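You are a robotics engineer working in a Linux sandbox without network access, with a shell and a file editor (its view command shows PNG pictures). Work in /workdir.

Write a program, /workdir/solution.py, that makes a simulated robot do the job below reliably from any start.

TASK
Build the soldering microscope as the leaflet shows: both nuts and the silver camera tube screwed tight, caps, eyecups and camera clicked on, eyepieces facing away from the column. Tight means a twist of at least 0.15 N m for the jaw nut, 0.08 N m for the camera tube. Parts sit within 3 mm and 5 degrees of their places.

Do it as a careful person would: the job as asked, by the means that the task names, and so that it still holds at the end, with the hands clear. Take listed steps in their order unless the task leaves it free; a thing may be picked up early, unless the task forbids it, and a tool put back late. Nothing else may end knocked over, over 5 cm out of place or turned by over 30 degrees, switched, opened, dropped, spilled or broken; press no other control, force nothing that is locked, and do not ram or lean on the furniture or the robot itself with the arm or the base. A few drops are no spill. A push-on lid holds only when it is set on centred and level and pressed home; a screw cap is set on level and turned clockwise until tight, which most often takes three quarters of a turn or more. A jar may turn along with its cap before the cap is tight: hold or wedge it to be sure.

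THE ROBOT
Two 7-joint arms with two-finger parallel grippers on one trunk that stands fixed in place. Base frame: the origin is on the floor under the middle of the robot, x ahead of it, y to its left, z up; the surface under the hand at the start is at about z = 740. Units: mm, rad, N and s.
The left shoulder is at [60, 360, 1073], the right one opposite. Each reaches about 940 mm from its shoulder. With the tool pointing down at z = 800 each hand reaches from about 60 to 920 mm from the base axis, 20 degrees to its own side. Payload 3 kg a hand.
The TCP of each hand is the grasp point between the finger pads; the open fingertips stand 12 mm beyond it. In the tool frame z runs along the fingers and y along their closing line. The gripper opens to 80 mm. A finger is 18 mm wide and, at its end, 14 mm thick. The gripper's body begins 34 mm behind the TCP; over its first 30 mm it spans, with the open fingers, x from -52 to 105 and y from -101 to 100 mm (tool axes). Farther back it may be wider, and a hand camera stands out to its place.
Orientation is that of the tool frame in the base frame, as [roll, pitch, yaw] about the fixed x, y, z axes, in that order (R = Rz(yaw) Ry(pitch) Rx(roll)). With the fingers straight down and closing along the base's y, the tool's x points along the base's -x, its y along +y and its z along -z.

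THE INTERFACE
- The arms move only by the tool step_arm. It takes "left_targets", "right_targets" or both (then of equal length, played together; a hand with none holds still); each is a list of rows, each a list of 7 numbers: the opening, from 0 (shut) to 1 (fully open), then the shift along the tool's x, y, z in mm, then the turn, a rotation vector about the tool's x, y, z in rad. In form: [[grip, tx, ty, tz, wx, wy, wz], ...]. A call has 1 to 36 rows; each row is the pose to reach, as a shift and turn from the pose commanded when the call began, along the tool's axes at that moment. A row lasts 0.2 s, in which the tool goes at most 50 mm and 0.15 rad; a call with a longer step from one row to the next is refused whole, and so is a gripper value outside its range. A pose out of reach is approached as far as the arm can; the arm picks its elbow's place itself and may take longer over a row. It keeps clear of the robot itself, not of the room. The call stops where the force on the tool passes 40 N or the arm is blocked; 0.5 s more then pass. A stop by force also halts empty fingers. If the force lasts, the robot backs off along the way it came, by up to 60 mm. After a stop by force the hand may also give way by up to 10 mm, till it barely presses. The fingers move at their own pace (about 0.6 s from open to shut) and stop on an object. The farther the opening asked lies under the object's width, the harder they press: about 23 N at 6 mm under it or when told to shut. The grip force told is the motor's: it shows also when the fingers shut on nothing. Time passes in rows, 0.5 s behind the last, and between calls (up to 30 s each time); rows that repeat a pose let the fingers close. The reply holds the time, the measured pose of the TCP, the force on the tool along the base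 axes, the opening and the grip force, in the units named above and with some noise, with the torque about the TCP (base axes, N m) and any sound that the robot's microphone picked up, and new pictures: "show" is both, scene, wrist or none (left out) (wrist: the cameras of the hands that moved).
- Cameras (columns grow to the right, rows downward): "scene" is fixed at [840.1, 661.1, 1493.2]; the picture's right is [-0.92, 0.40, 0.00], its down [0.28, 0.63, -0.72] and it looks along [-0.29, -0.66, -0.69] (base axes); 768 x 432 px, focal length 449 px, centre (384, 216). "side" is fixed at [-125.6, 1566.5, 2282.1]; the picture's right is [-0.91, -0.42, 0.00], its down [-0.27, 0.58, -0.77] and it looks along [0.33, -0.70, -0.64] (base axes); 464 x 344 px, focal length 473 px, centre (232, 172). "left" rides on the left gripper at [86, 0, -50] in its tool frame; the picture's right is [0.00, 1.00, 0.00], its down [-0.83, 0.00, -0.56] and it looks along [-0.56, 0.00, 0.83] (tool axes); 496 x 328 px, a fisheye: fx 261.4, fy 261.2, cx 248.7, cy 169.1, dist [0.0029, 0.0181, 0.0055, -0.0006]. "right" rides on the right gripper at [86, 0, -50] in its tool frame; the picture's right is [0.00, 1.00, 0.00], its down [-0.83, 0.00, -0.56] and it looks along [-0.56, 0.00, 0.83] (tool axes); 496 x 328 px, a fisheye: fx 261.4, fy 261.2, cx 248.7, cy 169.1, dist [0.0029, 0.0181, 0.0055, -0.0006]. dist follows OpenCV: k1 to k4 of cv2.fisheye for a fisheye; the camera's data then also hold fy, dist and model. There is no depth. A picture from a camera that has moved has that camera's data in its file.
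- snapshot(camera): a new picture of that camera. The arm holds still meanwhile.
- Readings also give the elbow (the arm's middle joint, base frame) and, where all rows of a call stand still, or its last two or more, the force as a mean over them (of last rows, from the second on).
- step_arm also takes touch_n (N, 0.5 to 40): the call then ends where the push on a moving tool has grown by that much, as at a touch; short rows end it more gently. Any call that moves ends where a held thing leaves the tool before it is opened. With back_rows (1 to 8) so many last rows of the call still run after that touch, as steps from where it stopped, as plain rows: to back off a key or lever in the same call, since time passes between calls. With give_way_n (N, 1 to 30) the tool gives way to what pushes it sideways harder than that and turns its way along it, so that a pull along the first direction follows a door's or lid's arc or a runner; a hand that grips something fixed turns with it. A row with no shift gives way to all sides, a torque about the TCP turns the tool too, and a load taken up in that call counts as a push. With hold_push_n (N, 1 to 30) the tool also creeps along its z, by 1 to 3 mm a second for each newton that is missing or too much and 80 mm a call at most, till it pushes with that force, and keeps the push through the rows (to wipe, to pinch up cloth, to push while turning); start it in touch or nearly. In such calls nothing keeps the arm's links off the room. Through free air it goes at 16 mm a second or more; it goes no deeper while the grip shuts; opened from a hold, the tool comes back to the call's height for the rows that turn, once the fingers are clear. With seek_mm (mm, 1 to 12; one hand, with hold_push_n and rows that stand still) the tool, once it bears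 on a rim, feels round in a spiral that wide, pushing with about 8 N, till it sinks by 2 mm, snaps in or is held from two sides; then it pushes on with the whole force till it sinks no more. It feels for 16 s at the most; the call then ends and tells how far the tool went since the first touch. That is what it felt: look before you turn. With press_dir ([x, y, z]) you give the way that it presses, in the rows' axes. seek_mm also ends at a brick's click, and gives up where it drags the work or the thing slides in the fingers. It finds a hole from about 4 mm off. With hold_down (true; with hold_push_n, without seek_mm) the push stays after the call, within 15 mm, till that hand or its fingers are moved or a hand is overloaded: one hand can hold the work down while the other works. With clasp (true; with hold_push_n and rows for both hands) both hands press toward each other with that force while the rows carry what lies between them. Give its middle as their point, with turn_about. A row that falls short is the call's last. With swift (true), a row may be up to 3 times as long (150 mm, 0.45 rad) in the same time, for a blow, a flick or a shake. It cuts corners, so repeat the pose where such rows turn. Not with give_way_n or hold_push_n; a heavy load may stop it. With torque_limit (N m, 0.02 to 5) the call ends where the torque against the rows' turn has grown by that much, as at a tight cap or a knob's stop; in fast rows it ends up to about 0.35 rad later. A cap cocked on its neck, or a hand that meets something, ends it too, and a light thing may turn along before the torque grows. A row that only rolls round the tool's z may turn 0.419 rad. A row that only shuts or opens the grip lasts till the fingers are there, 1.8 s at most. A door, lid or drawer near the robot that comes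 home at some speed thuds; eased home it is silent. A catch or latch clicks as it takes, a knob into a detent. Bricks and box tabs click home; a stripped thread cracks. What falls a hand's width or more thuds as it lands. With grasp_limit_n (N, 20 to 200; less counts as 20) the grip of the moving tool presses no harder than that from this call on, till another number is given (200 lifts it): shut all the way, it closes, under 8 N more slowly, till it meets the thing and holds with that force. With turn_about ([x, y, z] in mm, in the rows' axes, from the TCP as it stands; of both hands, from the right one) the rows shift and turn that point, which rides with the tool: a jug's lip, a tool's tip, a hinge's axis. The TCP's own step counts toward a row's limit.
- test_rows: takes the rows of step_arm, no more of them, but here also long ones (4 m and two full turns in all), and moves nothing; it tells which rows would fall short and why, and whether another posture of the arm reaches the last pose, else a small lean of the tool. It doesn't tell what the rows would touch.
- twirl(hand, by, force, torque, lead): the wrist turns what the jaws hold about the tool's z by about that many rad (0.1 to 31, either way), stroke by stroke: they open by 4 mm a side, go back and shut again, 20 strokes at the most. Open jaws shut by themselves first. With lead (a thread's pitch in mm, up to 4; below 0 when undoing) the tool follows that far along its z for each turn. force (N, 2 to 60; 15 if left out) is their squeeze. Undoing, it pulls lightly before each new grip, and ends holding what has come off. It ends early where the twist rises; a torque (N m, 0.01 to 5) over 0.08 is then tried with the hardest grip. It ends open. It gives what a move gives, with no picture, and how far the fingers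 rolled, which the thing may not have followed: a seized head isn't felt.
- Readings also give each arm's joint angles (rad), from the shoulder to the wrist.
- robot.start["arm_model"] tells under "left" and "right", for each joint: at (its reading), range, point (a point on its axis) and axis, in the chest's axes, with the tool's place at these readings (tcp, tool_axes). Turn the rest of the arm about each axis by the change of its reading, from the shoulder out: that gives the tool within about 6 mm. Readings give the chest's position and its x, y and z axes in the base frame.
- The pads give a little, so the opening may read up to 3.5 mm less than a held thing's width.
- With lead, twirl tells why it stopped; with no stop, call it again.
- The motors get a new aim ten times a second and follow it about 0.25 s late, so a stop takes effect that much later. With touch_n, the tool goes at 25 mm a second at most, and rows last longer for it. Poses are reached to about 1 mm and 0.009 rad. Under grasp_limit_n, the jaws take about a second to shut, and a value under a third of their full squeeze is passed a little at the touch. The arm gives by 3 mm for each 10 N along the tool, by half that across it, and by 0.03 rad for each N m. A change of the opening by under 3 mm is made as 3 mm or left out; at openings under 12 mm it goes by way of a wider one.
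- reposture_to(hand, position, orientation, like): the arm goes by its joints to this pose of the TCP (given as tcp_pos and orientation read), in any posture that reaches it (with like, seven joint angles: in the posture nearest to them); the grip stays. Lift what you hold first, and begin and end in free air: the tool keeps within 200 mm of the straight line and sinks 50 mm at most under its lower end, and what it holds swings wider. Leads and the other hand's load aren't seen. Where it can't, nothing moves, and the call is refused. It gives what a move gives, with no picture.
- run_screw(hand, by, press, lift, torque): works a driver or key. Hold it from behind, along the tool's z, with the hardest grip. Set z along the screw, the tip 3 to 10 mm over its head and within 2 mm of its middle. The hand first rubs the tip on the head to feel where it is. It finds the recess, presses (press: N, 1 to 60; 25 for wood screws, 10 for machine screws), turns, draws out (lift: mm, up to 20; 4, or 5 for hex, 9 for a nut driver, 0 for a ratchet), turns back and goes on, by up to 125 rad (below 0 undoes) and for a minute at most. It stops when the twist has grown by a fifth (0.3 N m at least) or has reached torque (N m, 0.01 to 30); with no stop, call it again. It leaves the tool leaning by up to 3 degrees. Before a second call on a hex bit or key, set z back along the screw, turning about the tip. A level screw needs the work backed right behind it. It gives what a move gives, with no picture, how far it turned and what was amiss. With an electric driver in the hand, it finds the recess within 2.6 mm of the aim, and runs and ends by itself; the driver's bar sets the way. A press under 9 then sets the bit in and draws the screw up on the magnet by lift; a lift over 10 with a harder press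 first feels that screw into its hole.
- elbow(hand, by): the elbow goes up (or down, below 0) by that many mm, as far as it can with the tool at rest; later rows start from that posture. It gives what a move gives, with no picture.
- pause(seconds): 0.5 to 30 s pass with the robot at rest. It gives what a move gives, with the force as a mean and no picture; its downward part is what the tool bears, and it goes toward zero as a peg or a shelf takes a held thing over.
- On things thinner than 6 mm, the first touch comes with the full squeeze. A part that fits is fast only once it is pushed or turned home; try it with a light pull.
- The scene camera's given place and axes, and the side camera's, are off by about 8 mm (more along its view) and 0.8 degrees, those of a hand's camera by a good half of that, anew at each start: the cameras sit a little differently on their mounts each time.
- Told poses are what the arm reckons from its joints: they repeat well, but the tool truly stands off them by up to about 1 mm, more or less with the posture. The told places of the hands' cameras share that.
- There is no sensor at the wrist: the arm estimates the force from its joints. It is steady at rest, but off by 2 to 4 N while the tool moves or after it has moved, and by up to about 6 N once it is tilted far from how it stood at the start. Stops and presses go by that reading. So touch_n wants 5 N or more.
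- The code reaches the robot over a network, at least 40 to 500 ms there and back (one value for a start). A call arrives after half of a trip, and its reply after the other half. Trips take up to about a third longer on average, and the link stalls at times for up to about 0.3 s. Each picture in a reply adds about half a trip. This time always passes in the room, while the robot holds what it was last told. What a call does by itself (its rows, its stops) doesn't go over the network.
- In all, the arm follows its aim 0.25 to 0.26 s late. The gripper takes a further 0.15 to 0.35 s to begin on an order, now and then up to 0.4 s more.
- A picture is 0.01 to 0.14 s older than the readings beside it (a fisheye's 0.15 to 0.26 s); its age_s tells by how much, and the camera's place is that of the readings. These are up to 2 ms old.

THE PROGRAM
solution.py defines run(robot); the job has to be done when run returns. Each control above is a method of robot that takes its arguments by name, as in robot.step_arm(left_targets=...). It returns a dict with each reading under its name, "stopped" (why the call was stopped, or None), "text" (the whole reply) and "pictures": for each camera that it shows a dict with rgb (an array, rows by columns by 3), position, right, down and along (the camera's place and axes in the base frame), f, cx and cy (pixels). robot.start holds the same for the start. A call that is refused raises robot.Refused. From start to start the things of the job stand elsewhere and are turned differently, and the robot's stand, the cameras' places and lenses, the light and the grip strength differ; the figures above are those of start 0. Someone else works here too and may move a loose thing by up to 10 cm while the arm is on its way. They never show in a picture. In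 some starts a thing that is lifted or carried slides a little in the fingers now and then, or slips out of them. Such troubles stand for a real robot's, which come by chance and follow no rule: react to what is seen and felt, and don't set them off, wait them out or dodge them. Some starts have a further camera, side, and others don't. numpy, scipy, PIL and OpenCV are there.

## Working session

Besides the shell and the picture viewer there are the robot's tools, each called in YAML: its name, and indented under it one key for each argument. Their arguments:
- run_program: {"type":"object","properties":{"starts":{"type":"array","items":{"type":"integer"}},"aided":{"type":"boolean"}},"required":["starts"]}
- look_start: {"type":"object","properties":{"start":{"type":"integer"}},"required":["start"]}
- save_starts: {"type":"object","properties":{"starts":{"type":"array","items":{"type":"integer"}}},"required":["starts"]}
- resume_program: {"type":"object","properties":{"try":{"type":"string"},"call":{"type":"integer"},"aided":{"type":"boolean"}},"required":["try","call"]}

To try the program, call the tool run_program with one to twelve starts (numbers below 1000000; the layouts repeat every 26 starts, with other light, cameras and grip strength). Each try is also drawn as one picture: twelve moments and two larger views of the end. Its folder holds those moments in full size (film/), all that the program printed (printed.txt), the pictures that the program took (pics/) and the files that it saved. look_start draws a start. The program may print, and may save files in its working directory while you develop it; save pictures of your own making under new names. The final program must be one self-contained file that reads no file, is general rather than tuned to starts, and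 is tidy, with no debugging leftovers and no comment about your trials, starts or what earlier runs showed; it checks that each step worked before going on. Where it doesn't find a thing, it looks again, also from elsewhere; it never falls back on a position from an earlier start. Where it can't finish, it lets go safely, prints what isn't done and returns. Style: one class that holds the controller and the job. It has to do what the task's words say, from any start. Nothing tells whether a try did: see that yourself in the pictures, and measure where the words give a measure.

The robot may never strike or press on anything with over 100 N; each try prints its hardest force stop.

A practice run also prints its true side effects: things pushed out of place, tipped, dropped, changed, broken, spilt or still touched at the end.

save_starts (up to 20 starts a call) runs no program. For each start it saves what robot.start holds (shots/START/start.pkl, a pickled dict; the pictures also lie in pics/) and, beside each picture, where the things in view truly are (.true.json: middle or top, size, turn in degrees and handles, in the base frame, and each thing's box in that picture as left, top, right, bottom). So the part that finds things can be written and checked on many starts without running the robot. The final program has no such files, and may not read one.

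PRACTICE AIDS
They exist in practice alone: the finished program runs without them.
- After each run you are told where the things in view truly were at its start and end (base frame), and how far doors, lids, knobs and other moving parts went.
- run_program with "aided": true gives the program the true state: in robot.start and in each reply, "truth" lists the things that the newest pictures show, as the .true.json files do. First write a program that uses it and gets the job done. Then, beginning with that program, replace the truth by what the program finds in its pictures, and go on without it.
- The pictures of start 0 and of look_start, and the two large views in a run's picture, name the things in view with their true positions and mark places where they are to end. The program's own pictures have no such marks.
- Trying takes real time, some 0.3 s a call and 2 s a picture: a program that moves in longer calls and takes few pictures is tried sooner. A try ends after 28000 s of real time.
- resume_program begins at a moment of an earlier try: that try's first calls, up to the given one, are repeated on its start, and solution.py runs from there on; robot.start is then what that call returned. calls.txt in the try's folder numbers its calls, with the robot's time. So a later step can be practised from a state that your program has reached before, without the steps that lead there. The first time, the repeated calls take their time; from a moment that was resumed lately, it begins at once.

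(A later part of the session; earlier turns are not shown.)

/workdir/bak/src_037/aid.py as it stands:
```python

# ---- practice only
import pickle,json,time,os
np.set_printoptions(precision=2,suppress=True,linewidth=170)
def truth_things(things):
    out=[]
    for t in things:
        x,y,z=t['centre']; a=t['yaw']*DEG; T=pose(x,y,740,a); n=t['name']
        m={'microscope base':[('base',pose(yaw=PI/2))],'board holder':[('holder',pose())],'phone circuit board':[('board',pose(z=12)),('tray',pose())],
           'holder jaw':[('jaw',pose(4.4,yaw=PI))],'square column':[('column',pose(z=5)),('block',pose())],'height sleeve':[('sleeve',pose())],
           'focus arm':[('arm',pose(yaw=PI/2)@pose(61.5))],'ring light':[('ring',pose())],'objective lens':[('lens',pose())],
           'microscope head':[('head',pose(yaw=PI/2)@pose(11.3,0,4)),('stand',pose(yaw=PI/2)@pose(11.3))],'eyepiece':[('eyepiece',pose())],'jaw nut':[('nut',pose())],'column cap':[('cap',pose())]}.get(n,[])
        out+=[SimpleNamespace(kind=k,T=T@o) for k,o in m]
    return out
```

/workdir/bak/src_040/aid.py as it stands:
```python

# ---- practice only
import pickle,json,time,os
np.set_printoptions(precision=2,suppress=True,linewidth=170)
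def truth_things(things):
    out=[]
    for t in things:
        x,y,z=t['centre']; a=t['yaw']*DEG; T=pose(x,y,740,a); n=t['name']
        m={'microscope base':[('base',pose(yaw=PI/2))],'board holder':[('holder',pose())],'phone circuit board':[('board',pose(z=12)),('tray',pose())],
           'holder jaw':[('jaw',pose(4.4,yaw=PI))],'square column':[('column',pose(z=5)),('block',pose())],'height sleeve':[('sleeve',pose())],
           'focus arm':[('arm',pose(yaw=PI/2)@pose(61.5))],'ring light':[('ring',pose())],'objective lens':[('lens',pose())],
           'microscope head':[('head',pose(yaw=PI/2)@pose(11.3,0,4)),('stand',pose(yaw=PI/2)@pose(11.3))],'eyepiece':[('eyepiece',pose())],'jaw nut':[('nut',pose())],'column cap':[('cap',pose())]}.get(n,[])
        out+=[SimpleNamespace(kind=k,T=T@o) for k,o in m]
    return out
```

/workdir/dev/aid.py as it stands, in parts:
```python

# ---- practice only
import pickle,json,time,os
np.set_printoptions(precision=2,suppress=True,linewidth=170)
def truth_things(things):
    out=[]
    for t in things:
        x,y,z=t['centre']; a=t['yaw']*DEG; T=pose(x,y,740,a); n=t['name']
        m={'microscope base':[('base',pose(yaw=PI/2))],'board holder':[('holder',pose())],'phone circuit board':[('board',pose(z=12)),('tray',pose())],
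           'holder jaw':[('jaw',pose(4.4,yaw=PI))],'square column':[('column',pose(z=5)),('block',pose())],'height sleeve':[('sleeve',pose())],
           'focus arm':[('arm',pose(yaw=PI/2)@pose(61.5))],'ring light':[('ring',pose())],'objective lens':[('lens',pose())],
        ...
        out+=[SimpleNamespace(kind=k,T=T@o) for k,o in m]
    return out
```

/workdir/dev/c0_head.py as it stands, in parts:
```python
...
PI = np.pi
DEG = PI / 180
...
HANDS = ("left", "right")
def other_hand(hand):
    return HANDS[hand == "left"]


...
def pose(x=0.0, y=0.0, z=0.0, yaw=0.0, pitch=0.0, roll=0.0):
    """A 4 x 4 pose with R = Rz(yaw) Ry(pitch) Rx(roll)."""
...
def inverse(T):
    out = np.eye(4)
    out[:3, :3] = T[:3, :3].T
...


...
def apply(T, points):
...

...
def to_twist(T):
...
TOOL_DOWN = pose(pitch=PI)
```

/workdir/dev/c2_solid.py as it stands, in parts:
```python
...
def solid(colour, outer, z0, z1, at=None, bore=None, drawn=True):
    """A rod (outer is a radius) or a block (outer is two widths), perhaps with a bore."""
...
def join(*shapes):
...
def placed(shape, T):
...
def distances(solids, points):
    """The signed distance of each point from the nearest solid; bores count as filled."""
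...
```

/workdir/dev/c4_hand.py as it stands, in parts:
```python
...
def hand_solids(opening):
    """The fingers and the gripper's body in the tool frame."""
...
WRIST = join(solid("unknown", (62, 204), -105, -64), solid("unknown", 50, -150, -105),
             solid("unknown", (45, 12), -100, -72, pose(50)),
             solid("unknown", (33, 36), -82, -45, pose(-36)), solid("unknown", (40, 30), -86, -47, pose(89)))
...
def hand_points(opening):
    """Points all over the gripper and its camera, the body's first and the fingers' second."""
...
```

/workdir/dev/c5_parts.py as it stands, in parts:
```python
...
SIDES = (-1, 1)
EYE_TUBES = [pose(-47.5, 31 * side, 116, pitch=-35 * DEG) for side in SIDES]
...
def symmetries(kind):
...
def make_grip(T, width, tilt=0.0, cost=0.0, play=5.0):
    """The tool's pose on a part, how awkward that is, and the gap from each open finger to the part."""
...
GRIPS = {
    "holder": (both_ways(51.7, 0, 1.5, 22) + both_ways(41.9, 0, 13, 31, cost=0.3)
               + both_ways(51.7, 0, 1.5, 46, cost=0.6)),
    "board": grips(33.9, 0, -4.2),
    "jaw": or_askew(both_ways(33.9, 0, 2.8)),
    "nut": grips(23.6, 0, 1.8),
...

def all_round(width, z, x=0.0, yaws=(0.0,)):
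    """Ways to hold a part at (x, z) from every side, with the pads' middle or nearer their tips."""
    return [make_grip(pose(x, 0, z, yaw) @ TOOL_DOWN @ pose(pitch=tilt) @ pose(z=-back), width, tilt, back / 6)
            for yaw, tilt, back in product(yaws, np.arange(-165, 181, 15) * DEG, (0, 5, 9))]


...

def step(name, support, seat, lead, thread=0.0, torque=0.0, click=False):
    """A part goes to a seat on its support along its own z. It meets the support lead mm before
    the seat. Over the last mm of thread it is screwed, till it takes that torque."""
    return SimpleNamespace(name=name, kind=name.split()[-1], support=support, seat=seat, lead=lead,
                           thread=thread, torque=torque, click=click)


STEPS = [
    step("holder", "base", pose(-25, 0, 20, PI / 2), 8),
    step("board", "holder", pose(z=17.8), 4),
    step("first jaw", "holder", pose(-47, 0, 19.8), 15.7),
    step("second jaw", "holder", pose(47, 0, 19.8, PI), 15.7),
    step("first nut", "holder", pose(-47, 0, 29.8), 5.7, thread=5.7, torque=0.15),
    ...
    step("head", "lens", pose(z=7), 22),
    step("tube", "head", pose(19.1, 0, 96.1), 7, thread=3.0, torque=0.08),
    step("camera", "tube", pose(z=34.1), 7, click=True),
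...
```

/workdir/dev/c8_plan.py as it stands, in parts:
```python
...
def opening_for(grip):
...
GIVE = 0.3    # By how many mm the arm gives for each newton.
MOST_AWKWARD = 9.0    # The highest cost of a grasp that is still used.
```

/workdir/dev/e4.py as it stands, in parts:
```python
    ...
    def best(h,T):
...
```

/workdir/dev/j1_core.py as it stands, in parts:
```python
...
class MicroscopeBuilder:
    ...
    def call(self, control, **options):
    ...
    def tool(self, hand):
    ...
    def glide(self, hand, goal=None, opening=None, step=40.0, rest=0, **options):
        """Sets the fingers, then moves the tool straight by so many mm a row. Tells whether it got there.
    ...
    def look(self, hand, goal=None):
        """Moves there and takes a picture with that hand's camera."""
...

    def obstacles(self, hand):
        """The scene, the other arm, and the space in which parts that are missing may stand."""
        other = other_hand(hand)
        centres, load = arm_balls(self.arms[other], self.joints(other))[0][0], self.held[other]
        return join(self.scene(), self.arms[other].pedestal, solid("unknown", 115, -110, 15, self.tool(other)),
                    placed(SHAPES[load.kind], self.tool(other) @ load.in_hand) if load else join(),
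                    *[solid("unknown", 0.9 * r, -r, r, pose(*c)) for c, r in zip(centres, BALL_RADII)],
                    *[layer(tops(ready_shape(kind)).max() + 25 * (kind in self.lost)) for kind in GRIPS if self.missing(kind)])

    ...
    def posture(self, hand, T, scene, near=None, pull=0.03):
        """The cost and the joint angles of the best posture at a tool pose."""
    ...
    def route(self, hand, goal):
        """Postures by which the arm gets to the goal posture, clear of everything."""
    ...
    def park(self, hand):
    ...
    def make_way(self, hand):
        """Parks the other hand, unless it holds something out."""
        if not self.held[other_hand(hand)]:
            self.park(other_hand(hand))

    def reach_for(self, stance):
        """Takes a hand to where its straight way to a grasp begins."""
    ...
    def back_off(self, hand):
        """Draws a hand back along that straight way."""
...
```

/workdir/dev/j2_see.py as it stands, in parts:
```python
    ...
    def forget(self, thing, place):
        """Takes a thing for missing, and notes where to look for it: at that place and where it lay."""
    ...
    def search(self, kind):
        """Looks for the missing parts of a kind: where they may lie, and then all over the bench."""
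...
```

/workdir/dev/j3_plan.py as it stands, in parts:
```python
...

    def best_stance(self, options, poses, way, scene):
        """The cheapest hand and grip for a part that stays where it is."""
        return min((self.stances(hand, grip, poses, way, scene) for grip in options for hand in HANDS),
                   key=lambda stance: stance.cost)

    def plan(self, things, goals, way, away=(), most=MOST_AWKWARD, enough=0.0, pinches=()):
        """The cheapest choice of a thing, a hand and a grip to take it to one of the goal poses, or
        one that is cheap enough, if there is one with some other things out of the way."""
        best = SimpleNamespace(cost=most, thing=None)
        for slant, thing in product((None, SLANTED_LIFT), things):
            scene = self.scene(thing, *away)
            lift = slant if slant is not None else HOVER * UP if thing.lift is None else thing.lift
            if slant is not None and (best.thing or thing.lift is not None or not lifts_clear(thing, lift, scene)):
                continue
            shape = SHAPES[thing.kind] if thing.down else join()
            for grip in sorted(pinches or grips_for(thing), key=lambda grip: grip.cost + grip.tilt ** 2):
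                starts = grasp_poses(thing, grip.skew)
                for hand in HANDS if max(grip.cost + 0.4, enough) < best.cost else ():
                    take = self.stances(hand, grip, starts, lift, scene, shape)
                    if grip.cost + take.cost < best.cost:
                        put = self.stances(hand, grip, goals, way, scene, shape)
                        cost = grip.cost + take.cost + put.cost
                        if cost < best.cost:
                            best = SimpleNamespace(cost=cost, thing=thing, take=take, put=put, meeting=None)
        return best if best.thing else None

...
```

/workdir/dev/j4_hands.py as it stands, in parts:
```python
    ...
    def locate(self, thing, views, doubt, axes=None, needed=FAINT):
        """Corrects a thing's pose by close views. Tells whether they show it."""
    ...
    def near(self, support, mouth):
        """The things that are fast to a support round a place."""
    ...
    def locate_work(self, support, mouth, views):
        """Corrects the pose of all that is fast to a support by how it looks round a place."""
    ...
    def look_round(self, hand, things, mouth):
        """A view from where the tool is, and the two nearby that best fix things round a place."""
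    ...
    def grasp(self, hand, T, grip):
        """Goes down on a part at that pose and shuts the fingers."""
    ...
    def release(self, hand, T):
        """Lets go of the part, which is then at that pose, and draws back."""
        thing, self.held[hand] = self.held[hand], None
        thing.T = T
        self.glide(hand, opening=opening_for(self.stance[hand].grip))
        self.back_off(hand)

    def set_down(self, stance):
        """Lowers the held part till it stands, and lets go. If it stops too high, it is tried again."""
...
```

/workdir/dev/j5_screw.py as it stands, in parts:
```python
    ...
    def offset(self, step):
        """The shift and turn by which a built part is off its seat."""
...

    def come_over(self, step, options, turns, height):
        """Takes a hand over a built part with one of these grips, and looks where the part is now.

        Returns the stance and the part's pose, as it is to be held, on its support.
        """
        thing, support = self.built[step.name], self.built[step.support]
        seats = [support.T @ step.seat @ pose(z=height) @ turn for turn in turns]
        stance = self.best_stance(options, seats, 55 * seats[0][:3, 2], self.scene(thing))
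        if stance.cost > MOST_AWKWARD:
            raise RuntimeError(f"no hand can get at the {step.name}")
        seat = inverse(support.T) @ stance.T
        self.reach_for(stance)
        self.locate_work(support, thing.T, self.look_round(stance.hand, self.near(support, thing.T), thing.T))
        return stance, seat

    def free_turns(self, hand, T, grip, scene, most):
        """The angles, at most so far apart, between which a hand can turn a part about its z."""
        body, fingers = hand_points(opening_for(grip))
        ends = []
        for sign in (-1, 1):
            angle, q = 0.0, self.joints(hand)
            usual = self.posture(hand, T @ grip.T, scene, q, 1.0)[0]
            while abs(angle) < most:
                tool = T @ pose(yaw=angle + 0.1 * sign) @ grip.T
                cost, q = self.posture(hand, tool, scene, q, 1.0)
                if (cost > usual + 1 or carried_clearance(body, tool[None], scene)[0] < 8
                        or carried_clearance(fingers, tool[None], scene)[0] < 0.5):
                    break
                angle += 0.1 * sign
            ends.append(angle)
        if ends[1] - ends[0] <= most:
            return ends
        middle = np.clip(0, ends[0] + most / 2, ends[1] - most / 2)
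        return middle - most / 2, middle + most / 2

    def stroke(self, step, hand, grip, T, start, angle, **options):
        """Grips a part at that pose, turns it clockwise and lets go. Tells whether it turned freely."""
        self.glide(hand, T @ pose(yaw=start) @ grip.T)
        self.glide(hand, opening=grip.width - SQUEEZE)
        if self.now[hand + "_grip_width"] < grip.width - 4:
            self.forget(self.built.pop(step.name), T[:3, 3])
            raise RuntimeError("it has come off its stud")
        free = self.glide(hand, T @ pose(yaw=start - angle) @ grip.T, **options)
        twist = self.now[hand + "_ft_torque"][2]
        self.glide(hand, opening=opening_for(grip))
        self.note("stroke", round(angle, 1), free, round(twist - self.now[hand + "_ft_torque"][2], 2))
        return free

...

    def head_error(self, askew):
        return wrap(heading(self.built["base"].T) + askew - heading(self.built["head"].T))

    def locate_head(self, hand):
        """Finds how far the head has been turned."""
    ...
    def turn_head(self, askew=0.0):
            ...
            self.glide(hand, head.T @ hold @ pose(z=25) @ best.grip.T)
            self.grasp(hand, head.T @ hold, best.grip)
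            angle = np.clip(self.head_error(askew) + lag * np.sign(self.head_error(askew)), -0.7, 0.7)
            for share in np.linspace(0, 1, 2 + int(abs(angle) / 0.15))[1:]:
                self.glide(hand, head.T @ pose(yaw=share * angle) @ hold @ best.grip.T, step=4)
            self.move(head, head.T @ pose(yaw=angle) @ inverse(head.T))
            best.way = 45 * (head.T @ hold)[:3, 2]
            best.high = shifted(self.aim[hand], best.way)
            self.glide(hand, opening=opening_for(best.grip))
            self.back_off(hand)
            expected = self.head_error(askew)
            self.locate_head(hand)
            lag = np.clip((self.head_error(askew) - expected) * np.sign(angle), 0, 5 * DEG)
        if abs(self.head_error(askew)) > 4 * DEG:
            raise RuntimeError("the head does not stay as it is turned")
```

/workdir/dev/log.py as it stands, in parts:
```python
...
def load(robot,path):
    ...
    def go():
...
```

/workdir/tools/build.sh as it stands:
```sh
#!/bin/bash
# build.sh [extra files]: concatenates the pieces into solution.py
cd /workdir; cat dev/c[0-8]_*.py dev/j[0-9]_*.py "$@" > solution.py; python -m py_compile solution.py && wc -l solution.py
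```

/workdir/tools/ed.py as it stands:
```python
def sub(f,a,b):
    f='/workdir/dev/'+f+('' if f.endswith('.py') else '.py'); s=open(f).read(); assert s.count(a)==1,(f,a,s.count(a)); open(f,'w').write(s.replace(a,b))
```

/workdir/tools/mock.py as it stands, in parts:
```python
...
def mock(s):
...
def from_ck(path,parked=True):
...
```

```bash
cd /workdir && cat > dev/r6.py <<'EOF'

def run(robot):
    b=MB.__new__(MB); d,_=pickle.load(open('/workdir/runs/042_start158/ck_tube.pkl','rb')); vars(b).update(d); b.robot=robot; b.now=dict(robot.start); h='right'
    b.aim[h]=b.tool(h); b.opening[h]=36.8; T0=b.tool(h); T0=T0@pose(yaw=-0.2)
    def head():
        r=b.call('snapshot',camera='scene'); f=lambda n:[t for t in r['truth'] if t['name']==n]
        t=f('microscope head')[0]; return f"{t['yaw']} {t['centre']} base {f('microscope base')[0]['centre']}"
    def tz(): return b.now[h+'_ft_torque'][2]
    print('start',head(),[t for t in b.now['truth'] if 'head' in t['name']])
    b.glide(h,T0@pose(yaw=-1.2)); b.glide(h,opening=26.8-14,rest=2); print('grip',tz(),b.now[h+'_wrist_force'])
    for a in np.arange(-1.0,1.01,0.125):
        b.glide(h,T0@pose(yaw=a),rest=3); F=np.array(b.now[h+'_wrist_force']); print(f'left {1.1-a-1.2:.2f}',tz(),F,to_twist(inverse(T0)@b.tool(h))[:3].round(1),b.now[h+'_grip_width'],head() if a>-0.4 else '')
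        if np.linalg.norm(F[:2])>9: break
    b.glide(h,opening=50,rest=3); print('open',tz(),b.now[h+'_wrist_force'],head(),b.sounds)
EOF
tools/build.sh dev/aid.py dev/log.py dev/r6.py
```

```text
2578 solution.py
```

resume_program:
  try: "042_start158"
  call: 749
  aided: true

```text
start 158: the program ran to its end; ended at 1701 s after 34 calls; force stops 0; side effects: ms tube is still touched; picture: runs/044_start158/film.png
truly, at the start (base frame, mm): microscope base middle [566.0, 10.0, 775.0], turned -87.0 degrees; board holder middle [505.0, 290.0, 758.0], turned -90.0 degrees; phone circuit board middle [415.0, 191.0, 754.0], turned -102.0 degrees; holder jaw middle [426.0, 371.0, 745.0], turned 153.0 degrees; holder jaw middle [401.0, 72.0, 745.0], turned -42.0 degrees; square column middle [714.0, 185.0, 845.0], turned -108.0 degrees; height sleeve middle [623.0, 172.0, 775.0], turned -66.0 degrees; focus arm middle [635.0, 294.0, 769.0], turned -79.0 degrees; ring light middle [414.0, -467.0, 758.0], turned -29.0 degrees; objective lens middle [490.0, -212.0, 754.0], turned -29.0 degrees; microscope head middle [679.0, -202.0, 806.0], turned -67.0 degrees; eyepiece middle [411.0, -373.0, 763.0], turned 16.0 degrees; eyepiece middle [707.0, -337.0, 763.0], turned 21.0 degrees; jaw nut middle [543.0, 160.0, 747.0], turned 36.0 degrees; jaw nut middle [389.0, -145.0, 747.0], turned -179.0 degrees; column cap middle [729.0, -3.0, 748.0], turned 14.0 degrees
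truly, at the end (base frame, mm): microscope base middle [566.0, 10.0, 775.0], turned -87.0 degrees; board holder middle [541.0, 9.0, 778.0], turned -87.0 degrees; phone circuit board middle [540.0, 9.0, 780.0], turned -87.0 degrees; holder jaw middle [539.0, 51.0, 785.0], turned 92.0 degrees; holder jaw middle [542.0, -34.0, 785.0], turned -87.0 degrees; square column middle [650.0, 16.0, 860.0], turned -87.0 degrees; height sleeve middle [651.0, 15.0, 845.0], turned -49.0 degrees; focus arm middle [587.0, 13.0, 908.0], turned -87.0 degrees; ring light middle [540.0, 11.0, 887.0], turned 47.0 degrees; objective lens middle [541.0, 12.0, 902.0], turned 47.0 degrees; microscope head middle [534.0, 22.0, 956.0], turned -147.0 degrees; eyepiece middle [411.0, -373.0, 763.0], turned 16.0 degrees; eyepiece middle [707.0, -337.0, 763.0], turned 21.0 degrees; jaw nut middle [539.0, 56.0, 797.0], turned 94.0 degrees; jaw nut middle [543.0, -38.0, 797.0], turned -85.0 degrees; column cap middle [649.0, 16.0, 956.0], turned 3.0 degrees
start -89.0 [528.0, 11.0, 956.0] base [566.0, 10.0, 775.0] [{'name': 'microscope head', 'centre': [528.0, 11.0, 956.0], 'size': [96.0, 98.0, 124.0], 'yaw': -89.0, 'tilt': 1, 'foot_top_z': [893.0, 1019.0]}]
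grip 0.04 [2.2, -0.8, 0.7]
left 0.90 0.06 [ 0.9 -0.2  0.1] [-0.1  0.4 -0.1] 26.2 
left 0.78 0.09 [0.4 0.  1. ] [-0.1  0.6 -0.1] 26.2 
left 0.65 0.05 [1.  1.9 0.1] [-0.1  0.5 -0.1] 26.2 
left 0.53 0.08 [0.9 1.5 1.4] [-0.   0.6 -0.1] 26.2 
left 0.40 0.13 [-0.4  2.   0.9] [ 0.2  0.6 -0.1] 26.2 
left 0.28 0.12 [-0.1  0.9  0.1] [0. 0. 0.] 26.2 -96.0 [527.0, 14.0, 956.0] base [566.0, 10.0, 775.0]
left 0.15 0.08 [-0.4 -0.6 -0.2] [ 0.4 -0.3  0.1] 26.2 -99.0 [527.0, 16.0, 956.0] base [566.0, 10.0, 775.0]
left 0.03 0.03 [-0.3  0.5 -1. ] [ 0.1 -0.5 -0.1] 26.2 -102.0 [528.0, 17.0, 956.0] base [566.0, 10.0, 775.0]
left -0.10 0.07 [-0.6 -0.8 -0.7] [ 0.4 -0.8 -0.5] 26.2 -107.0 [528.0, 19.0, 957.0] base [566.0, 10.0, 775.0]
left -0.22 0.14 [-0.4 -2.9  3.1] [ 0.6 -1.  -0.6] 26.2 -111.0 [528.0, 20.0, 957.0] base [566.0, 10.0, 775.0]
left -0.35 0.21 [ 0.9 -3.1  3.2] [ 0.4 -1.8 -1.1] 26.2 -118.0 [529.0, 23.0, 957.0] base [566.0, 10.0, 775.0]
left -0.47 0.07 [ 0.2 -3.5  3.3] [-0.1 -1.8 -1.7] 26.3 -125.0 [531.0, 25.0, 958.0] base [566.0, 10.0, 775.0]
left -0.60 0.19 [ 0.4 -6.   4.9] [ 0.3 -1.7 -2.1] 26.5 -131.0 [533.0, 27.0, 958.0] base [566.0, 10.0, 775.0]
left -0.72 0.38 [-0.8 -6.5  5.8] [ 0.2 -2.3 -2.1] 26.5 -137.0 [534.0, 29.0, 959.0] base [566.0, 10.0, 775.0]
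left -0.85 0.16 [-0.8 -6.   5.5] [ 0.5 -2.  -2.4] 26.7 -143.0 [536.0, 30.0, 959.0] base [566.0, 10.0, 775.0]
left -0.97 0.26 [-1.5 -5.7  7. ] [ 0.9 -1.8 -2.6] 26.9 -148.0 [538.0, 31.0, 959.0] base [566.0, 10.0, 775.0]
left -1.10 0.28 [-2.1 -5.1  6.7] [ 0.9 -2.1 -2.7] 27.0 -153.0 [540.0, 32.0, 959.0] base [566.0, 10.0, 775.0]
open 0.16 [2.0, -0.4, 0.9] -147.0 [534.0, 22.0, 956.0] base [566.0, 10.0, 775.0] []
```

```bash
cd /workdir && for r in runs/04[012]_*; do awk '/== before first nut/{f=1} /== before second nut/{f=0} f' $r/trace.txt | grep -B2 -m3 -E "^\* stroke" | grep -oE "w=2[0-9.]+ g=[0-9.]+" | tail -1; done | sort | tr '\n' ';'; cat > dev/r6.py <<'EOF'

def run(robot):
    b=MB.__new__(MB); d,_=pickle.load(open('/workdir/runs/042_start158/ck_first_nut.pkl','rb')); vars(b).update(d); b.robot=robot; b.now=dict(robot.start); h='left'
    b.aim[h]=b.tool(h); b.opening[h]=33.6; T0=b.tool(h); T0=T0@pose(yaw=-0.2)
    def nut():
        r=b.call('snapshot',camera='scene'); t=[t for t in r['truth'] if t['name']=='jaw nut']; t=min(t,key=lambda t:np.linalg.norm(np.array(t['centre'])-T0[:3,3])); return t['yaw']
    def tz(): return b.now[h+'_ft_torque'][2]
    print('start',nut())
    for op,lim,n in [(19.6,{},5),(16.6,{},3),(13,{},3),(9.6,{},4),(3,{},4),(1,{},3),(0,{},3),(0,{'grasp_limit_n':120},4)]:
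        out=[]
        for k in range(n):
            b.glide(h,T0@pose(yaw=-0.4),opening=33.6); b.glide(h,opening=op,rest=2,**lim); g=b.now[h+'_finger_force'],b.now[h+'_grip_width']
            b.glide(h,T0@pose(yaw=0.3)); b.glide(h,T0@pose(yaw=0.4),rest=2); a=tz()
            b.glide(h,opening=33.6,rest=2); out.append(f'{a-tz():.2f}:{nut()}')
        print(op,lim,g,*out,b.sounds)
EOF
tools/build.sh dev/aid.py dev/log.py dev/r6.py
```

```text
w=22.4 g=45.0;w=22.5 g=44.7;w=22.6 g=37.7;w=22.6 g=43.1;w=22.6 g=45.2;w=22.7 g=28.3;w=22.7 g=34.4;w=22.7 g=38.0;w=22.7 g=39.1;w=22.8 g=23.4;w=22.8 g=28.0;w=22.8 g=33.8;w=22.8 g=36.0;w=22.9 g=22.8;w=22.9 g=24.4;w=22.9 g=30.3;w=23.0 g=26.7;w=23.0 g=27.6;w=23.0 g=29.7;w=23.0 g=30.2;w=23.0 g=30.9;w=23.0 g=31.9;w=23.0 g=32.7;w=23.0 g=33.6;w=23.0 g=35.6;w=23.0 g=43.4;w=23.1 g=24.5;w=23.1 g=27.3;w=23.1 g=32.7;w=23.2 g=27.8;w=23.2 g=29.8;w=23.2 g=33.9;w=23.2 g=34.3;2579 solution.py
```

resume_program:
  try: "042_start158"
  call: 322
  aided: true

```text
start 158: the program ran to its end; ended at 1013 s after 175 calls; force stops 0; side effects: none; picture: runs/045_start158/film.png
truly, at the start (base frame, mm): microscope base middle [566.0, 10.0, 775.0], turned -87.0 degrees; board holder middle [505.0, 290.0, 758.0], turned -90.0 degrees; phone circuit board middle [415.0, 191.0, 754.0], turned -102.0 degrees; holder jaw middle [426.0, 371.0, 745.0], turned 153.0 degrees; holder jaw middle [401.0, 72.0, 745.0], turned -42.0 degrees; square column middle [714.0, 185.0, 845.0], turned -108.0 degrees; height sleeve middle [623.0, 172.0, 775.0], turned -66.0 degrees; focus arm middle [635.0, 294.0, 769.0], turned -79.0 degrees; ring light middle [414.0, -467.0, 758.0], turned -29.0 degrees; objective lens middle [490.0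, -212.0, 754.0], turned -29.0 degrees; microscope head middle [679.0, -202.0, 806.0], turned -67.0 degrees; eyepiece middle [411.0, -373.0, 763.0], turned 16.0 degrees; eyepiece middle [707.0, -337.0, 763.0], turned 21.0 degrees; jaw nut middle [543.0, 160.0, 747.0], turned 36.0 degrees; jaw nut middle [389.0, -145.0, 747.0], turned -179.0 degrees; column cap middle [729.0, -3.0, 748.0], turned 14.0 degrees
truly, at the end (base frame, mm): microscope base middle [566.0, 11.0, 775.0], turned -87.0 degrees; board holder middle [541.0, 9.0, 778.0], turned -87.0 degrees; phone circuit board middle [540.0, 10.0, 780.0], turned -87.0 degrees; holder jaw middle [539.0, 53.0, 785.0], turned 92.0 degrees; holder jaw middle [542.0, -33.0, 785.0], turned -87.0 degrees; square column middle [714.0, 185.0, 845.0], turned -108.0 degrees; height sleeve middle [623.0, 172.0, 775.0], turned -66.0 degrees; focus arm middle [635.0, 294.0, 769.0], turned -79.0 degrees; ring light middle [414.0, -467.0, 758.0], turned -29.0 degrees; objective lens middle [490.0, -212.0, 754.0], turned -29.0 degrees; microscope head middle [679.0, -202.0, 806.0], turned -67.0 degrees; eyepiece middle [411.0, -373.0, 763.0], turned 16.0 degrees; eyepiece middle [707.0, -337.0, 763.0], turned 21.0 degrees; jaw nut middle [543.0, 160.0, 747.0], turned 36.0 degrees; jaw nut middle [543.0, -37.0, 797.0], turned -97.0 degrees; column cap middle [822.0, 19.0, 748.0], turned 14.0 degrees
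start -6.0
19.6 {} (20.8, 22.8) 0.03:-52.0 0.02:-74.0 0.05:-75.0 0.03:-76.0 0.01:-77.0 []
16.6 {} (34.4, 22.8) 0.12:-86.0 0.27:-87.0 0.31:-88.0 []
13 {} (35.4, 23.0) 0.27:-89.0 0.34:-89.0 0.23:-90.0 []
9.6 {} (35.4, 23.1) 0.21:-91.0 0.10:-91.0 0.21:-93.0 0.24:-93.0 []
3 {} (35.0, 23.1) 0.17:-93.0 0.19:-94.0 0.27:-94.0 0.18:-94.0 []
1 {} (35.0, 23.1) 0.21:-95.0 0.13:-95.0 0.17:-95.0 []
0 {} (35.6, 23.0) 0.06:-95.0 0.12:-95.0 0.04:-96.0 []
0 {'grasp_limit_n': 120} (34.5, 23.0) -0.03:-96.0 0.11:-96.0 0.02:-96.0 0.11:-97.0 []
```

```bash
cd /workdir && python - <<'EOF'
import glob,re,numpy as np
D=[]
for r in sorted(glob.glob('runs/03[1-9]_*')+glob.glob('runs/04[012]_*')):
    try: L=open(r+'/trace.txt').read().split('\n')
    except: continue
    for i,l in enumerate(L):
        if l.startswith('* SCREWED') and 'nut' in l and float(l.split()[-1])<-2.2:
            f=lambda k,key:float(re.search(key+r'=(\S+)',L[i-k]).group(1))
            try: D.append((f(3,' g'),f(3,'Tz')-f(2,'Tz'),f(3,'Tz')-f(4,'Tz'),int(r.split('start')[1]),int(r[5:8])))
            except: pass
D=np.array(D)
for lo,hi in((20,26),(26,30),(30,35),(35,40),(40,50)):
    m=(D[:,0]>=lo)&(D[:,0]<hi); print(lo,hi,m.sum(),'release',D[m,1].mean().round(2),np.percentile(D[m,1],[25,75,90]).round(2),'rise',D[m,2].mean().round(2),np.percentile(D[m,2],[25,75,90]).round(2))
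print(sorted({(round(d[0]),int(d[4]),int(d[3])) for d in D if d[0]<25.5}))
EOF
```

```text
20 26 11 release 0.18 [0.1  0.26 0.33] rise 0.23 [0.17 0.29 0.33]
26 30 21 release 0.17 [0.12 0.26 0.29] rise 0.19 [0.09 0.29 0.34]
30 35 34 release 0.21 [0.14 0.29 0.33] rise 0.22 [0.06 0.34 0.43]
35 40 13 release 0.34 [0.27 0.36 0.45] rise 0.35 [0.29 0.38 0.5 ]
40 50 23 release 0.28 [0.18 0.37 0.42] rise 0.27 [0.16 0.34 0.51]
[(23, 42, 149), (24, 40, 133), (24, 40, 136), (24, 42, 152), (25, 39, 123), (25, 40, 136)]
```

```bash
cd /workdir && python - <<'EOF'
exec(open('tools/ed.py').read())
s=open('dev/j5_screw.py').read()
a=s.index('    def come_over('); b=s.index('    def free_turns(')
s=s[:a]+'''    def turning_stance(self, hand, step, height, scene):
        """The best stance of a hand to turn a built part that is so high over its seat."""
        seat = self.built[step.support].T @ step.seat @ pose(z=height)
        poses = [seat @ turn for turn in symmetries(step.kind)]
        return min((self.stances(hand, grip, poses, 55 * seat[:3, 2], scene) for grip in GRIPS[step.kind]),
                   key=lambda stance: stance.cost)

    def hold_head(self, step):
        """Has a hand hold the head, which is loose in the objective, so that the other has room to
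        turn the tube. Tells which hand."""
        head, tube = self.built["head"], self.built[step.name]
        scene, stances = join(self.scene(), placed(TURNING_HAND, tube.T)), []
        for hand in HANDS:
            turning = self.turning_stance(other_hand(hand), step, 0, self.scene(tube))
            for grip in HEAD_HOLDS:
                stances.append(self.stances(hand, grip, [head.T], -60 * (head.T @ grip.T)[:3, 2], scene))
                stances[-1].cost += grip.cost + turning.cost
        stance = min(stances, key=lambda stance: stance.cost)
        if stance.cost == np.inf:
            raise RuntimeError("no hand can hold the head")
        hand, grip = stance.hand, stance.grip
        self.note("hold head", hand, grip.width, round(grip.tilt / DEG), round(stance.cost, 1))
        self.reach_for(stance)
        self.locate_work(head, head.T, [self.look(hand)])
        self.glide(hand, head.T @ grip.T @ pose(z=-40))
        self.grasp(hand, head.T, grip)
        if abs(self.now[hand + "_grip_width"] - grip.width) > 5:
            raise RuntimeError("the head is not in the fingers")
        return hand

'''+s[b:]
a=s.index('    def stroke('); b=s.index('    def head_error(')
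s=s[:a]+'''    def stroke(self, step, hand, grip, T, start, angle):
        """Grips a part at that pose, turns it clockwise and lets go. Tells the twist that it let go of."""
        self.glide(hand, T @ pose(yaw=start) @ grip.T)
        self.glide(hand, opening=grip.width - step.squeeze)
        if self.now[hand + "_grip_width"] < grip.width - 3:
            self.forget(self.built.pop(step.name), T[:3, 3])
            raise RuntimeError("it has come off its stud")
        self.glide(hand, T @ pose(yaw=start - angle) @ grip.T)
        twist = self.now[hand + "_ft_torque"][2]
        self.glide(hand, opening=opening_for(grip))
        self.note("stroke", round(angle, 1), True, round(twist - self.now[hand + "_ft_torque"][2], 2))
        return twist - self.now[hand + "_ft_torque"][2]

    def tighten(self, step, hands):
        """Turns a part down its thread with one of these hands. Tells whether it is tight then.

        The pads slip at well over the torque that is asked, so the strokes go on beyond the
        thread's end. The twist is read with much noise, and only a mean of several counts.
        """
        thing, support = self.built[step.name], self.built[step.support]
        height = np.clip(self.offset(step)[2], 0, step.thread)
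        height = step.thread if height > step.thread - 1.5 else height
        scene = self.scene(thing) if len(hands) > 1 else self.obstacles(*hands, thing)
        stance = min((self.turning_stance(hand, step, height, scene) for hand in hands), key=lambda stance: stance.cost)
        if stance.cost > MOST_AWKWARD:
            raise RuntimeError(f"no hand can get at the {step.name}")
        hand, grip, seat = stance.hand, stance.grip, inverse(support.T) @ stance.T
        self.reach_for(stance)
        self.locate_work(support, thing.T, self.look_round(hand, self.near(support, thing.T), thing.T))
        self.glide(hand, support.T @ seat @ pose(z=20) @ grip.T)
        self.glide(hand, support.T @ seat @ grip.T, step=5, touch_n=8)
        low, high = self.free_turns(hand, support.T @ seat, grip, scene, 2.8)
        if high - low < 0.3:
            raise RuntimeError("there is no room to turn it")
        self.note("screw", hand, grip.tilt / DEG, round(low, 1), round(high, 1), height)
        left, twists, tight = 2 * PI * height, [], False
        while not tight and left > -14:
            angle = min(max(left, 0.8), high - low)
            T = support.T @ seat @ pose(z=max(left, 0) / (2 * PI) - height)
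            twists.append(self.stroke(step, hand, grip, T, np.clip(angle / 2, low + angle, high), angle))
            left -= angle
            tight = left < -3.5 and np.mean(twists[-3:]) > READ_SHARE * step.torque
        self.note("SCREWED", step.name, round(np.mean(twists[-3:]), 2), round(left, 1))
        thing.T = support.T @ step.seat
        self.back_off(hand)
        if not tight:
            self.locate(thing, self.look_round(hand, [thing], thing.T), [1, 1, 3, 0.01, 0.01, 1e-4])
        return tight

    def screw(self, step):
        holder = self.hold_head(step) if step.support == "head" else None
        self.built[step.name].fast = self.tighten(step, [hand for hand in HANDS if hand != holder])
        if holder:
            self.draw_back(holder)
            self.locate_head(other_hand(holder))
        if not self.built[step.name].fast:
            raise RuntimeError("it does not get tight")

'''+s[b:]
open('dev/j5_screw.py','w').write(s)
sub('j5_screw','''            self.glide(hand, opening=opening_for(best.grip))
            self.back_off(hand)
''','''            self.draw_back(hand)
''')
sub('j4_hands','''        self.glide(hand, opening=opening_for(self.stance[hand].grip))
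        self.back_off(hand)

    def set_down''','''        self.draw_back(hand)

    def set_down''')
s=open('dev/j1_core.py').read()
s+='''
    def draw_back(self, hand):
        """The same with the fingers opened first."""
        self.glide(hand, opening=opening_for(self.stance[hand].grip))
        self.back_off(hand)
'''
open('dev/j1_core.py','w').write(s)
sub('j1_core','''        """Parks the other hand, unless it holds something out."""
        if not self.held[other_hand(hand)]:
            self.park(other_hand(hand))
''','''        """Parks the other hand, unless it has hold of something."""
        other = other_hand(hand)
        if not (self.held[other] or self.stance[other] and self.opening[other] < self.stance[other].grip.width):
            self.park(other)
''')
sub('j1_core','''    def obstacles(self, hand):''','''    def obstacles(self, hand, *without):''')
sub('j1_core','''        return join(self.scene(), self.arms[other].pedestal, solid("unknown", 115, -110, 15, self.tool(other)),
''','''        return join(self.scene(*without), self.arms[other].pedestal,
                    placed(join(WRIST, hand_solids(self.now[other + "_grip_width"])), self.tool(other)),
''')
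s=open('dev/j3_plan.py').read()
a=s.index('    def best_stance('); b=s.index('    def plan(self')
open('dev/j3_plan.py','w').write(s[:a]+s[b:])
sub('c5_parts','''def all_round(width''','''# Ways to hold the head by an eye tube or by its waist, under the space of a hand that turns the tube.
HEAD_HOLDS = [make_grip(at @ pose(yaw=yaw) @ TOOL_DOWN @ pose(pitch=side * tilt * DEG), width, side * tilt * DEG)
              for at, width, tilts in [*[(tube @ pose(z=-8), 29.6, (50, 60, 70)) for tube in EYE_TUBES],
                                       (pose(z=44), 57.3, (60, 75, 90))]
              for yaw, tilt, side in product(np.arange(24) * PI / 12, tilts, SIDES)]
TURNING_HAND = join(solid("unknown", 38, 15, 48), solid("unknown", 50, 48, 61), solid("unknown", 112, 61, 260))


def all_round(width''')
sub('c5_parts','''def step(name, support, seat, lead, thread=0.0, torque=0.0, click=False):
    """A part goes to a seat on its support along its own z. It meets the support lead mm before
    the seat. Over the last mm of thread it is screwed, till it takes that torque."""
    return SimpleNamespace(name=name, kind=name.split()[-1], support=support, seat=seat, lead=lead,
                           thread=thread, torque=torque, click=click)
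''','''def step(name, support, seat, lead, thread=0.0, torque=0.0, squeeze=14.0, click=False):
    """A part goes to a seat on its support along its own z. It meets the support lead mm before the
    seat. Over the last mm of thread it is screwed, with such a squeeze, till it takes that torque."""
    return SimpleNamespace(name=name, kind=name.split()[-1], support=support, seat=seat, lead=lead,
                           thread=thread, torque=torque, squeeze=squeeze, click=click)
''')
sub('c5_parts','thread=3.0, torque=0.08)','thread=3.0, torque=0.08, squeeze=4.5)')
sub('c8_plan','MOST_AWKWARD =','READ_SHARE = 0.7    # How much of a stroke\'s twist is left, at the most, by the time it is read.\nMOST_AWKWARD =')
EOF
grep -n "best_stance\|come_over\|torque_limit" dev/c[0-8]*.py dev/j*.py dev/log.py
cat > tools/hold.py <<'EOF'
import sys
exec(open('/workdir/tools/mock.py').read())
seen={}
for f in sorted(glob.glob('/workdir/runs/03[3-9]_*/ck_camera.pkl')+glob.glob('/workdir/runs/04[0-2]_*/ck_camera.pkl')): seen[int(f.split('start')[1].split('/')[0])%26]=f
class Done(Exception): pass
for lay in sorted(seen)[int(sys.argv[1])::2]:
    b=from_ck(seen[lay]); st=[s for s in STEPS if s.kind=='tube'][0]; t0=time.time(); out=[]
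    def reach(stance):
        h=stance.hand; T=stance.T@stance.grip.T; q=b.posture(h,T,b.scene(),stance.q,1.0)[1]
        b.now[h+'_joint angles']=q; b.now[h+'_tcp_pos']=T[:3,3]; b.now[h+'_orientation']=Rotation.from_matrix(T[:3,:3]).as_euler('xyz'); b.now[h+'_grip_width']=stance.grip.width; b.st=stance; raise Done
    b.reach_for=reach
    try: b.hold_head(st)
    except Done: pass
    except RuntimeError as e: print(lay,e); continue
    B=b.st; A=other_hand(B.hand); tube=b.built['tube']; sc=b.obstacles(A,tube); s=b.turning_stance(A,st,3,sc)
    gap=distances(placed(TURNING_HAND,tube.T),apply(B.T@B.grip.T,np.vstack(hand_points(B.grip.width)))).min()
    try: n=len(b.route(A,s.q))
    except RuntimeError: n='NO ROUTE'
    b.now[A+'_joint angles']=s.q; lo,hi=b.free_turns(A,s.T,s.grip,sc,2.8)
    print(lay,b.built['head'].T[:2,3].round(),B.hand,B.grip.width,round(B.grip.tilt/DEG),(B.T@B.grip.T)[:3,2].round(1),f'cost {B.cost:.1f} gap {gap:.0f} | A {s.grip.tilt/DEG:.0f} {s.cost:.1f} range {lo:.1f} {hi:.1f} route {n} {time.time()-t0:.0f}s',flush=True)
EOF
export OMP_NUM_THREADS=1 OPENBLAS_NUM_THREADS=1; (python tools/hold.py 0 > /tmp/d1.txt 2>&1 &); python tools/hold.py 1 > /tmp/d2.txt 2>&1; sleep 8; cat /tmp/d1.txt /tmp/d2.txt
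```

```text
dev/j1_core.py:53:            turn = 0.06 if "torque_limit" in options else 0.41 if abs(way[:5]).max() < 1e-6 else 0.12
dev/j1_core.py:65:            elif too_far or short and not options.keys() & {"touch_n", "hold_push_n", "torque_limit"}:
0 [554. -28.] left 29.6 70 [0.9 0.3 0.3] cost 0.5 gap 17 | A 0 0.0 range -1.4 1.4 route 1 16s
2 [539.  11.] right 29.6 70 [ 0.9 -0.2  0.3] cost 0.6 gap 17 | A 0 0.0 range -1.4 1.4 route 1 18s
4 [701.  13.] right 29.6 70 [ 0.9 -0.3  0.3] cost 0.6 gap 17 | A 0 0.1 range -1.4 1.4 route 1 14s
6 [622. -55.] left 29.6 70 [0.9 0.3 0.3] cost 0.6 gap 17 | A 0 0.0 range -1.4 1.4 route 1 17s
8 [581.  59.] right 29.6 70 [ 0.9 -0.3  0.3] cost 0.5 gap 17 | A 0 0.0 range -1.4 1.4 route 1 20s
10 [672. -61.] left 29.6 70 [0.9 0.4 0.2] cost 0.6 gap 17 | A 0 0.1 range -1.4 1.4 route 1 16s
13 [614. -34.] left 29.6 70 [0.9 0.3 0.3] cost 0.6 gap 17 | A 0 0.1 range -1.4 1.4 route 1 17s
15 [600.  73.] right 29.6 70 [ 0.9 -0.3  0.3] cost 0.6 gap 17 | A 0 0.0 range -1.4 1.4 route 1 17s
17 [472.  38.] left 29.6 70 [0.9 0.5 0.2] cost 0.5 gap 17 | A 0 0.0 range -1.4 1.4 route 1 20s
19 [508.  26.] left 29.6 70 [0.9 0.2 0.3] cost 0.5 gap 17 | A 0 0.0 range -1.4 1.4 route 1 20s
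21 [601. -14.] left 29.6 70 [0.9 0.2 0.3] cost 0.6 gap 17 | A 0 0.1 range -1.4 1.4 route 1 19s
1 [603.  20.] right 29.6 70 [ 0.9 -0.3  0.3] cost 0.6 gap 17 | A 0 0.1 range -1.4 1.4 route 1 15s
3 [615. -66.] left 29.6 70 [0.9 0.3 0.3] cost 0.6 gap 17 | A 0 0.0 range -1.4 1.4 route 1 16s
5 [524. -33.] left 29.6 70 [0.9 0.2 0.3] cost 0.6 gap 17 | A 0 0.0 range -1.4 1.4 route 1 18s
7 [638.  65.] right 29.6 70 [ 0.9 -0.3  0.3] cost 0.6 gap 17 | A 0 0.1 range -1.4 1.4 route 1 18s
9 [622.  68.] right 29.6 70 [ 0.9 -0.5  0.2] cost 0.6 gap 17 | A 0 0.0 range -1.4 1.4 route 1 18s
12 [666.  19.] right 29.6 70 [ 0.9 -0.4  0.2] cost 0.6 gap 17 | A 0 0.1 range -1.4 1.4 route 1 17s
14 [725.  53.] right 29.6 70 [ 0.9 -0.3  0.3] cost 0.7 gap 17 | A 0 0.1 range -1.4 1.4 route 1 14s
16 [568. -45.] left 29.6 70 [0.9 0.3 0.3] cost 0.5 gap 17 | A 0 0.0 range -1.4 1.4 route 1 18s
18 [675.  73.] right 29.6 70 [ 0.9 -0.4  0.3] cost 0.6 gap 17 | A 0 0.1 range -1.4 1.4 route 1 14s
20 [522.   9.] left 29.6 70 [1.  0.1 0.3] cost 0.6 gap 17 | A 0 0.0 range -1.4 1.4 route 1 19s
22 [591.  75.] right 29.6 70 [ 0.9 -0.3  0.3] cost 0.6 gap 17 | A 0 0.0 range -1.4 1.4 route 1 19s
24 no hand can hold the head
```

```bash
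cd /workdir; ls; ls dev tools; wc -l dev/*.py; cat tools/build.sh
```

```text
__pycache__
bak
dev
mc
pics
runs
shots
solution.py
start0
tools
view
dev:
aid.py
ba2.pkl
c0_head.py
c1_kin.py
c2_solid.py
c3_view.py
c4_hand.py
c5_parts.py
c6_fit.py
c7_search.py
c8_plan.py
dims.py
e1.py
e2.py
e3.py
e4.py
e5.py
j1_core.py
j2_see.py
j3_plan.py
j4_hands.py
j5_screw.py
j6_job.py
lib0.py
log.py
old
r1.py
r2.py
r3.py
r4.py
r5.py
r6.py

tools:
ba.py
build.sh
core.py
crops.py
diag.py
diag2.py
dimfit.py
ed.py
events.py
falls.py
feas.py
feas2.py
geo.py
groups.py
held.py
hold.py
ins.py
lost.py
mc.py
mock.py
mon.sh
mont.py
moved.py
nuts.py
offs.py
plan.py
plan2.py
rec.py
refit.py
regauge.py
seek.py
slides.py
sv.py
top.py
tr.sh
tube.py
up.py
    14 dev/aid.py
   102 dev/c0_head.py
    81 dev/c1_kin.py
   172 dev/c2_solid.py
   130 dev/c3_view.py
    61 dev/c4_hand.py
   319 dev/c5_parts.py
   167 dev/c6_fit.py
   116 dev/c7_search.py
    92 dev/c8_plan.py
    52 dev/dims.py
    15 dev/e1.py
    41 dev/e2.py
    58 dev/e3.py
    39 dev/e4.py
    22 dev/e5.py
   247 dev/j1_core.py
   187 dev/j2_see.py
   198 dev/j3_plan.py
   340 dev/j4_hands.py
   172 dev/j5_screw.py
   114 dev/j6_job.py
    41 dev/lib0.py
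    84 dev/log.py
    15 dev/r1.py
    28 dev/r2.py
    19 dev/r3.py
    27 dev/r4.py
    19 dev/r5.py
    15 dev/r6.py
  2987 total
#!/bin/bash
# build.sh [extra files]: concatenates the pieces into solution.py
cd /workdir; cat dev/c[0-8]_*.py dev/j[0-9]_*.py "$@" > solution.py; python -m py_compile solution.py && wc -l solution.py
```

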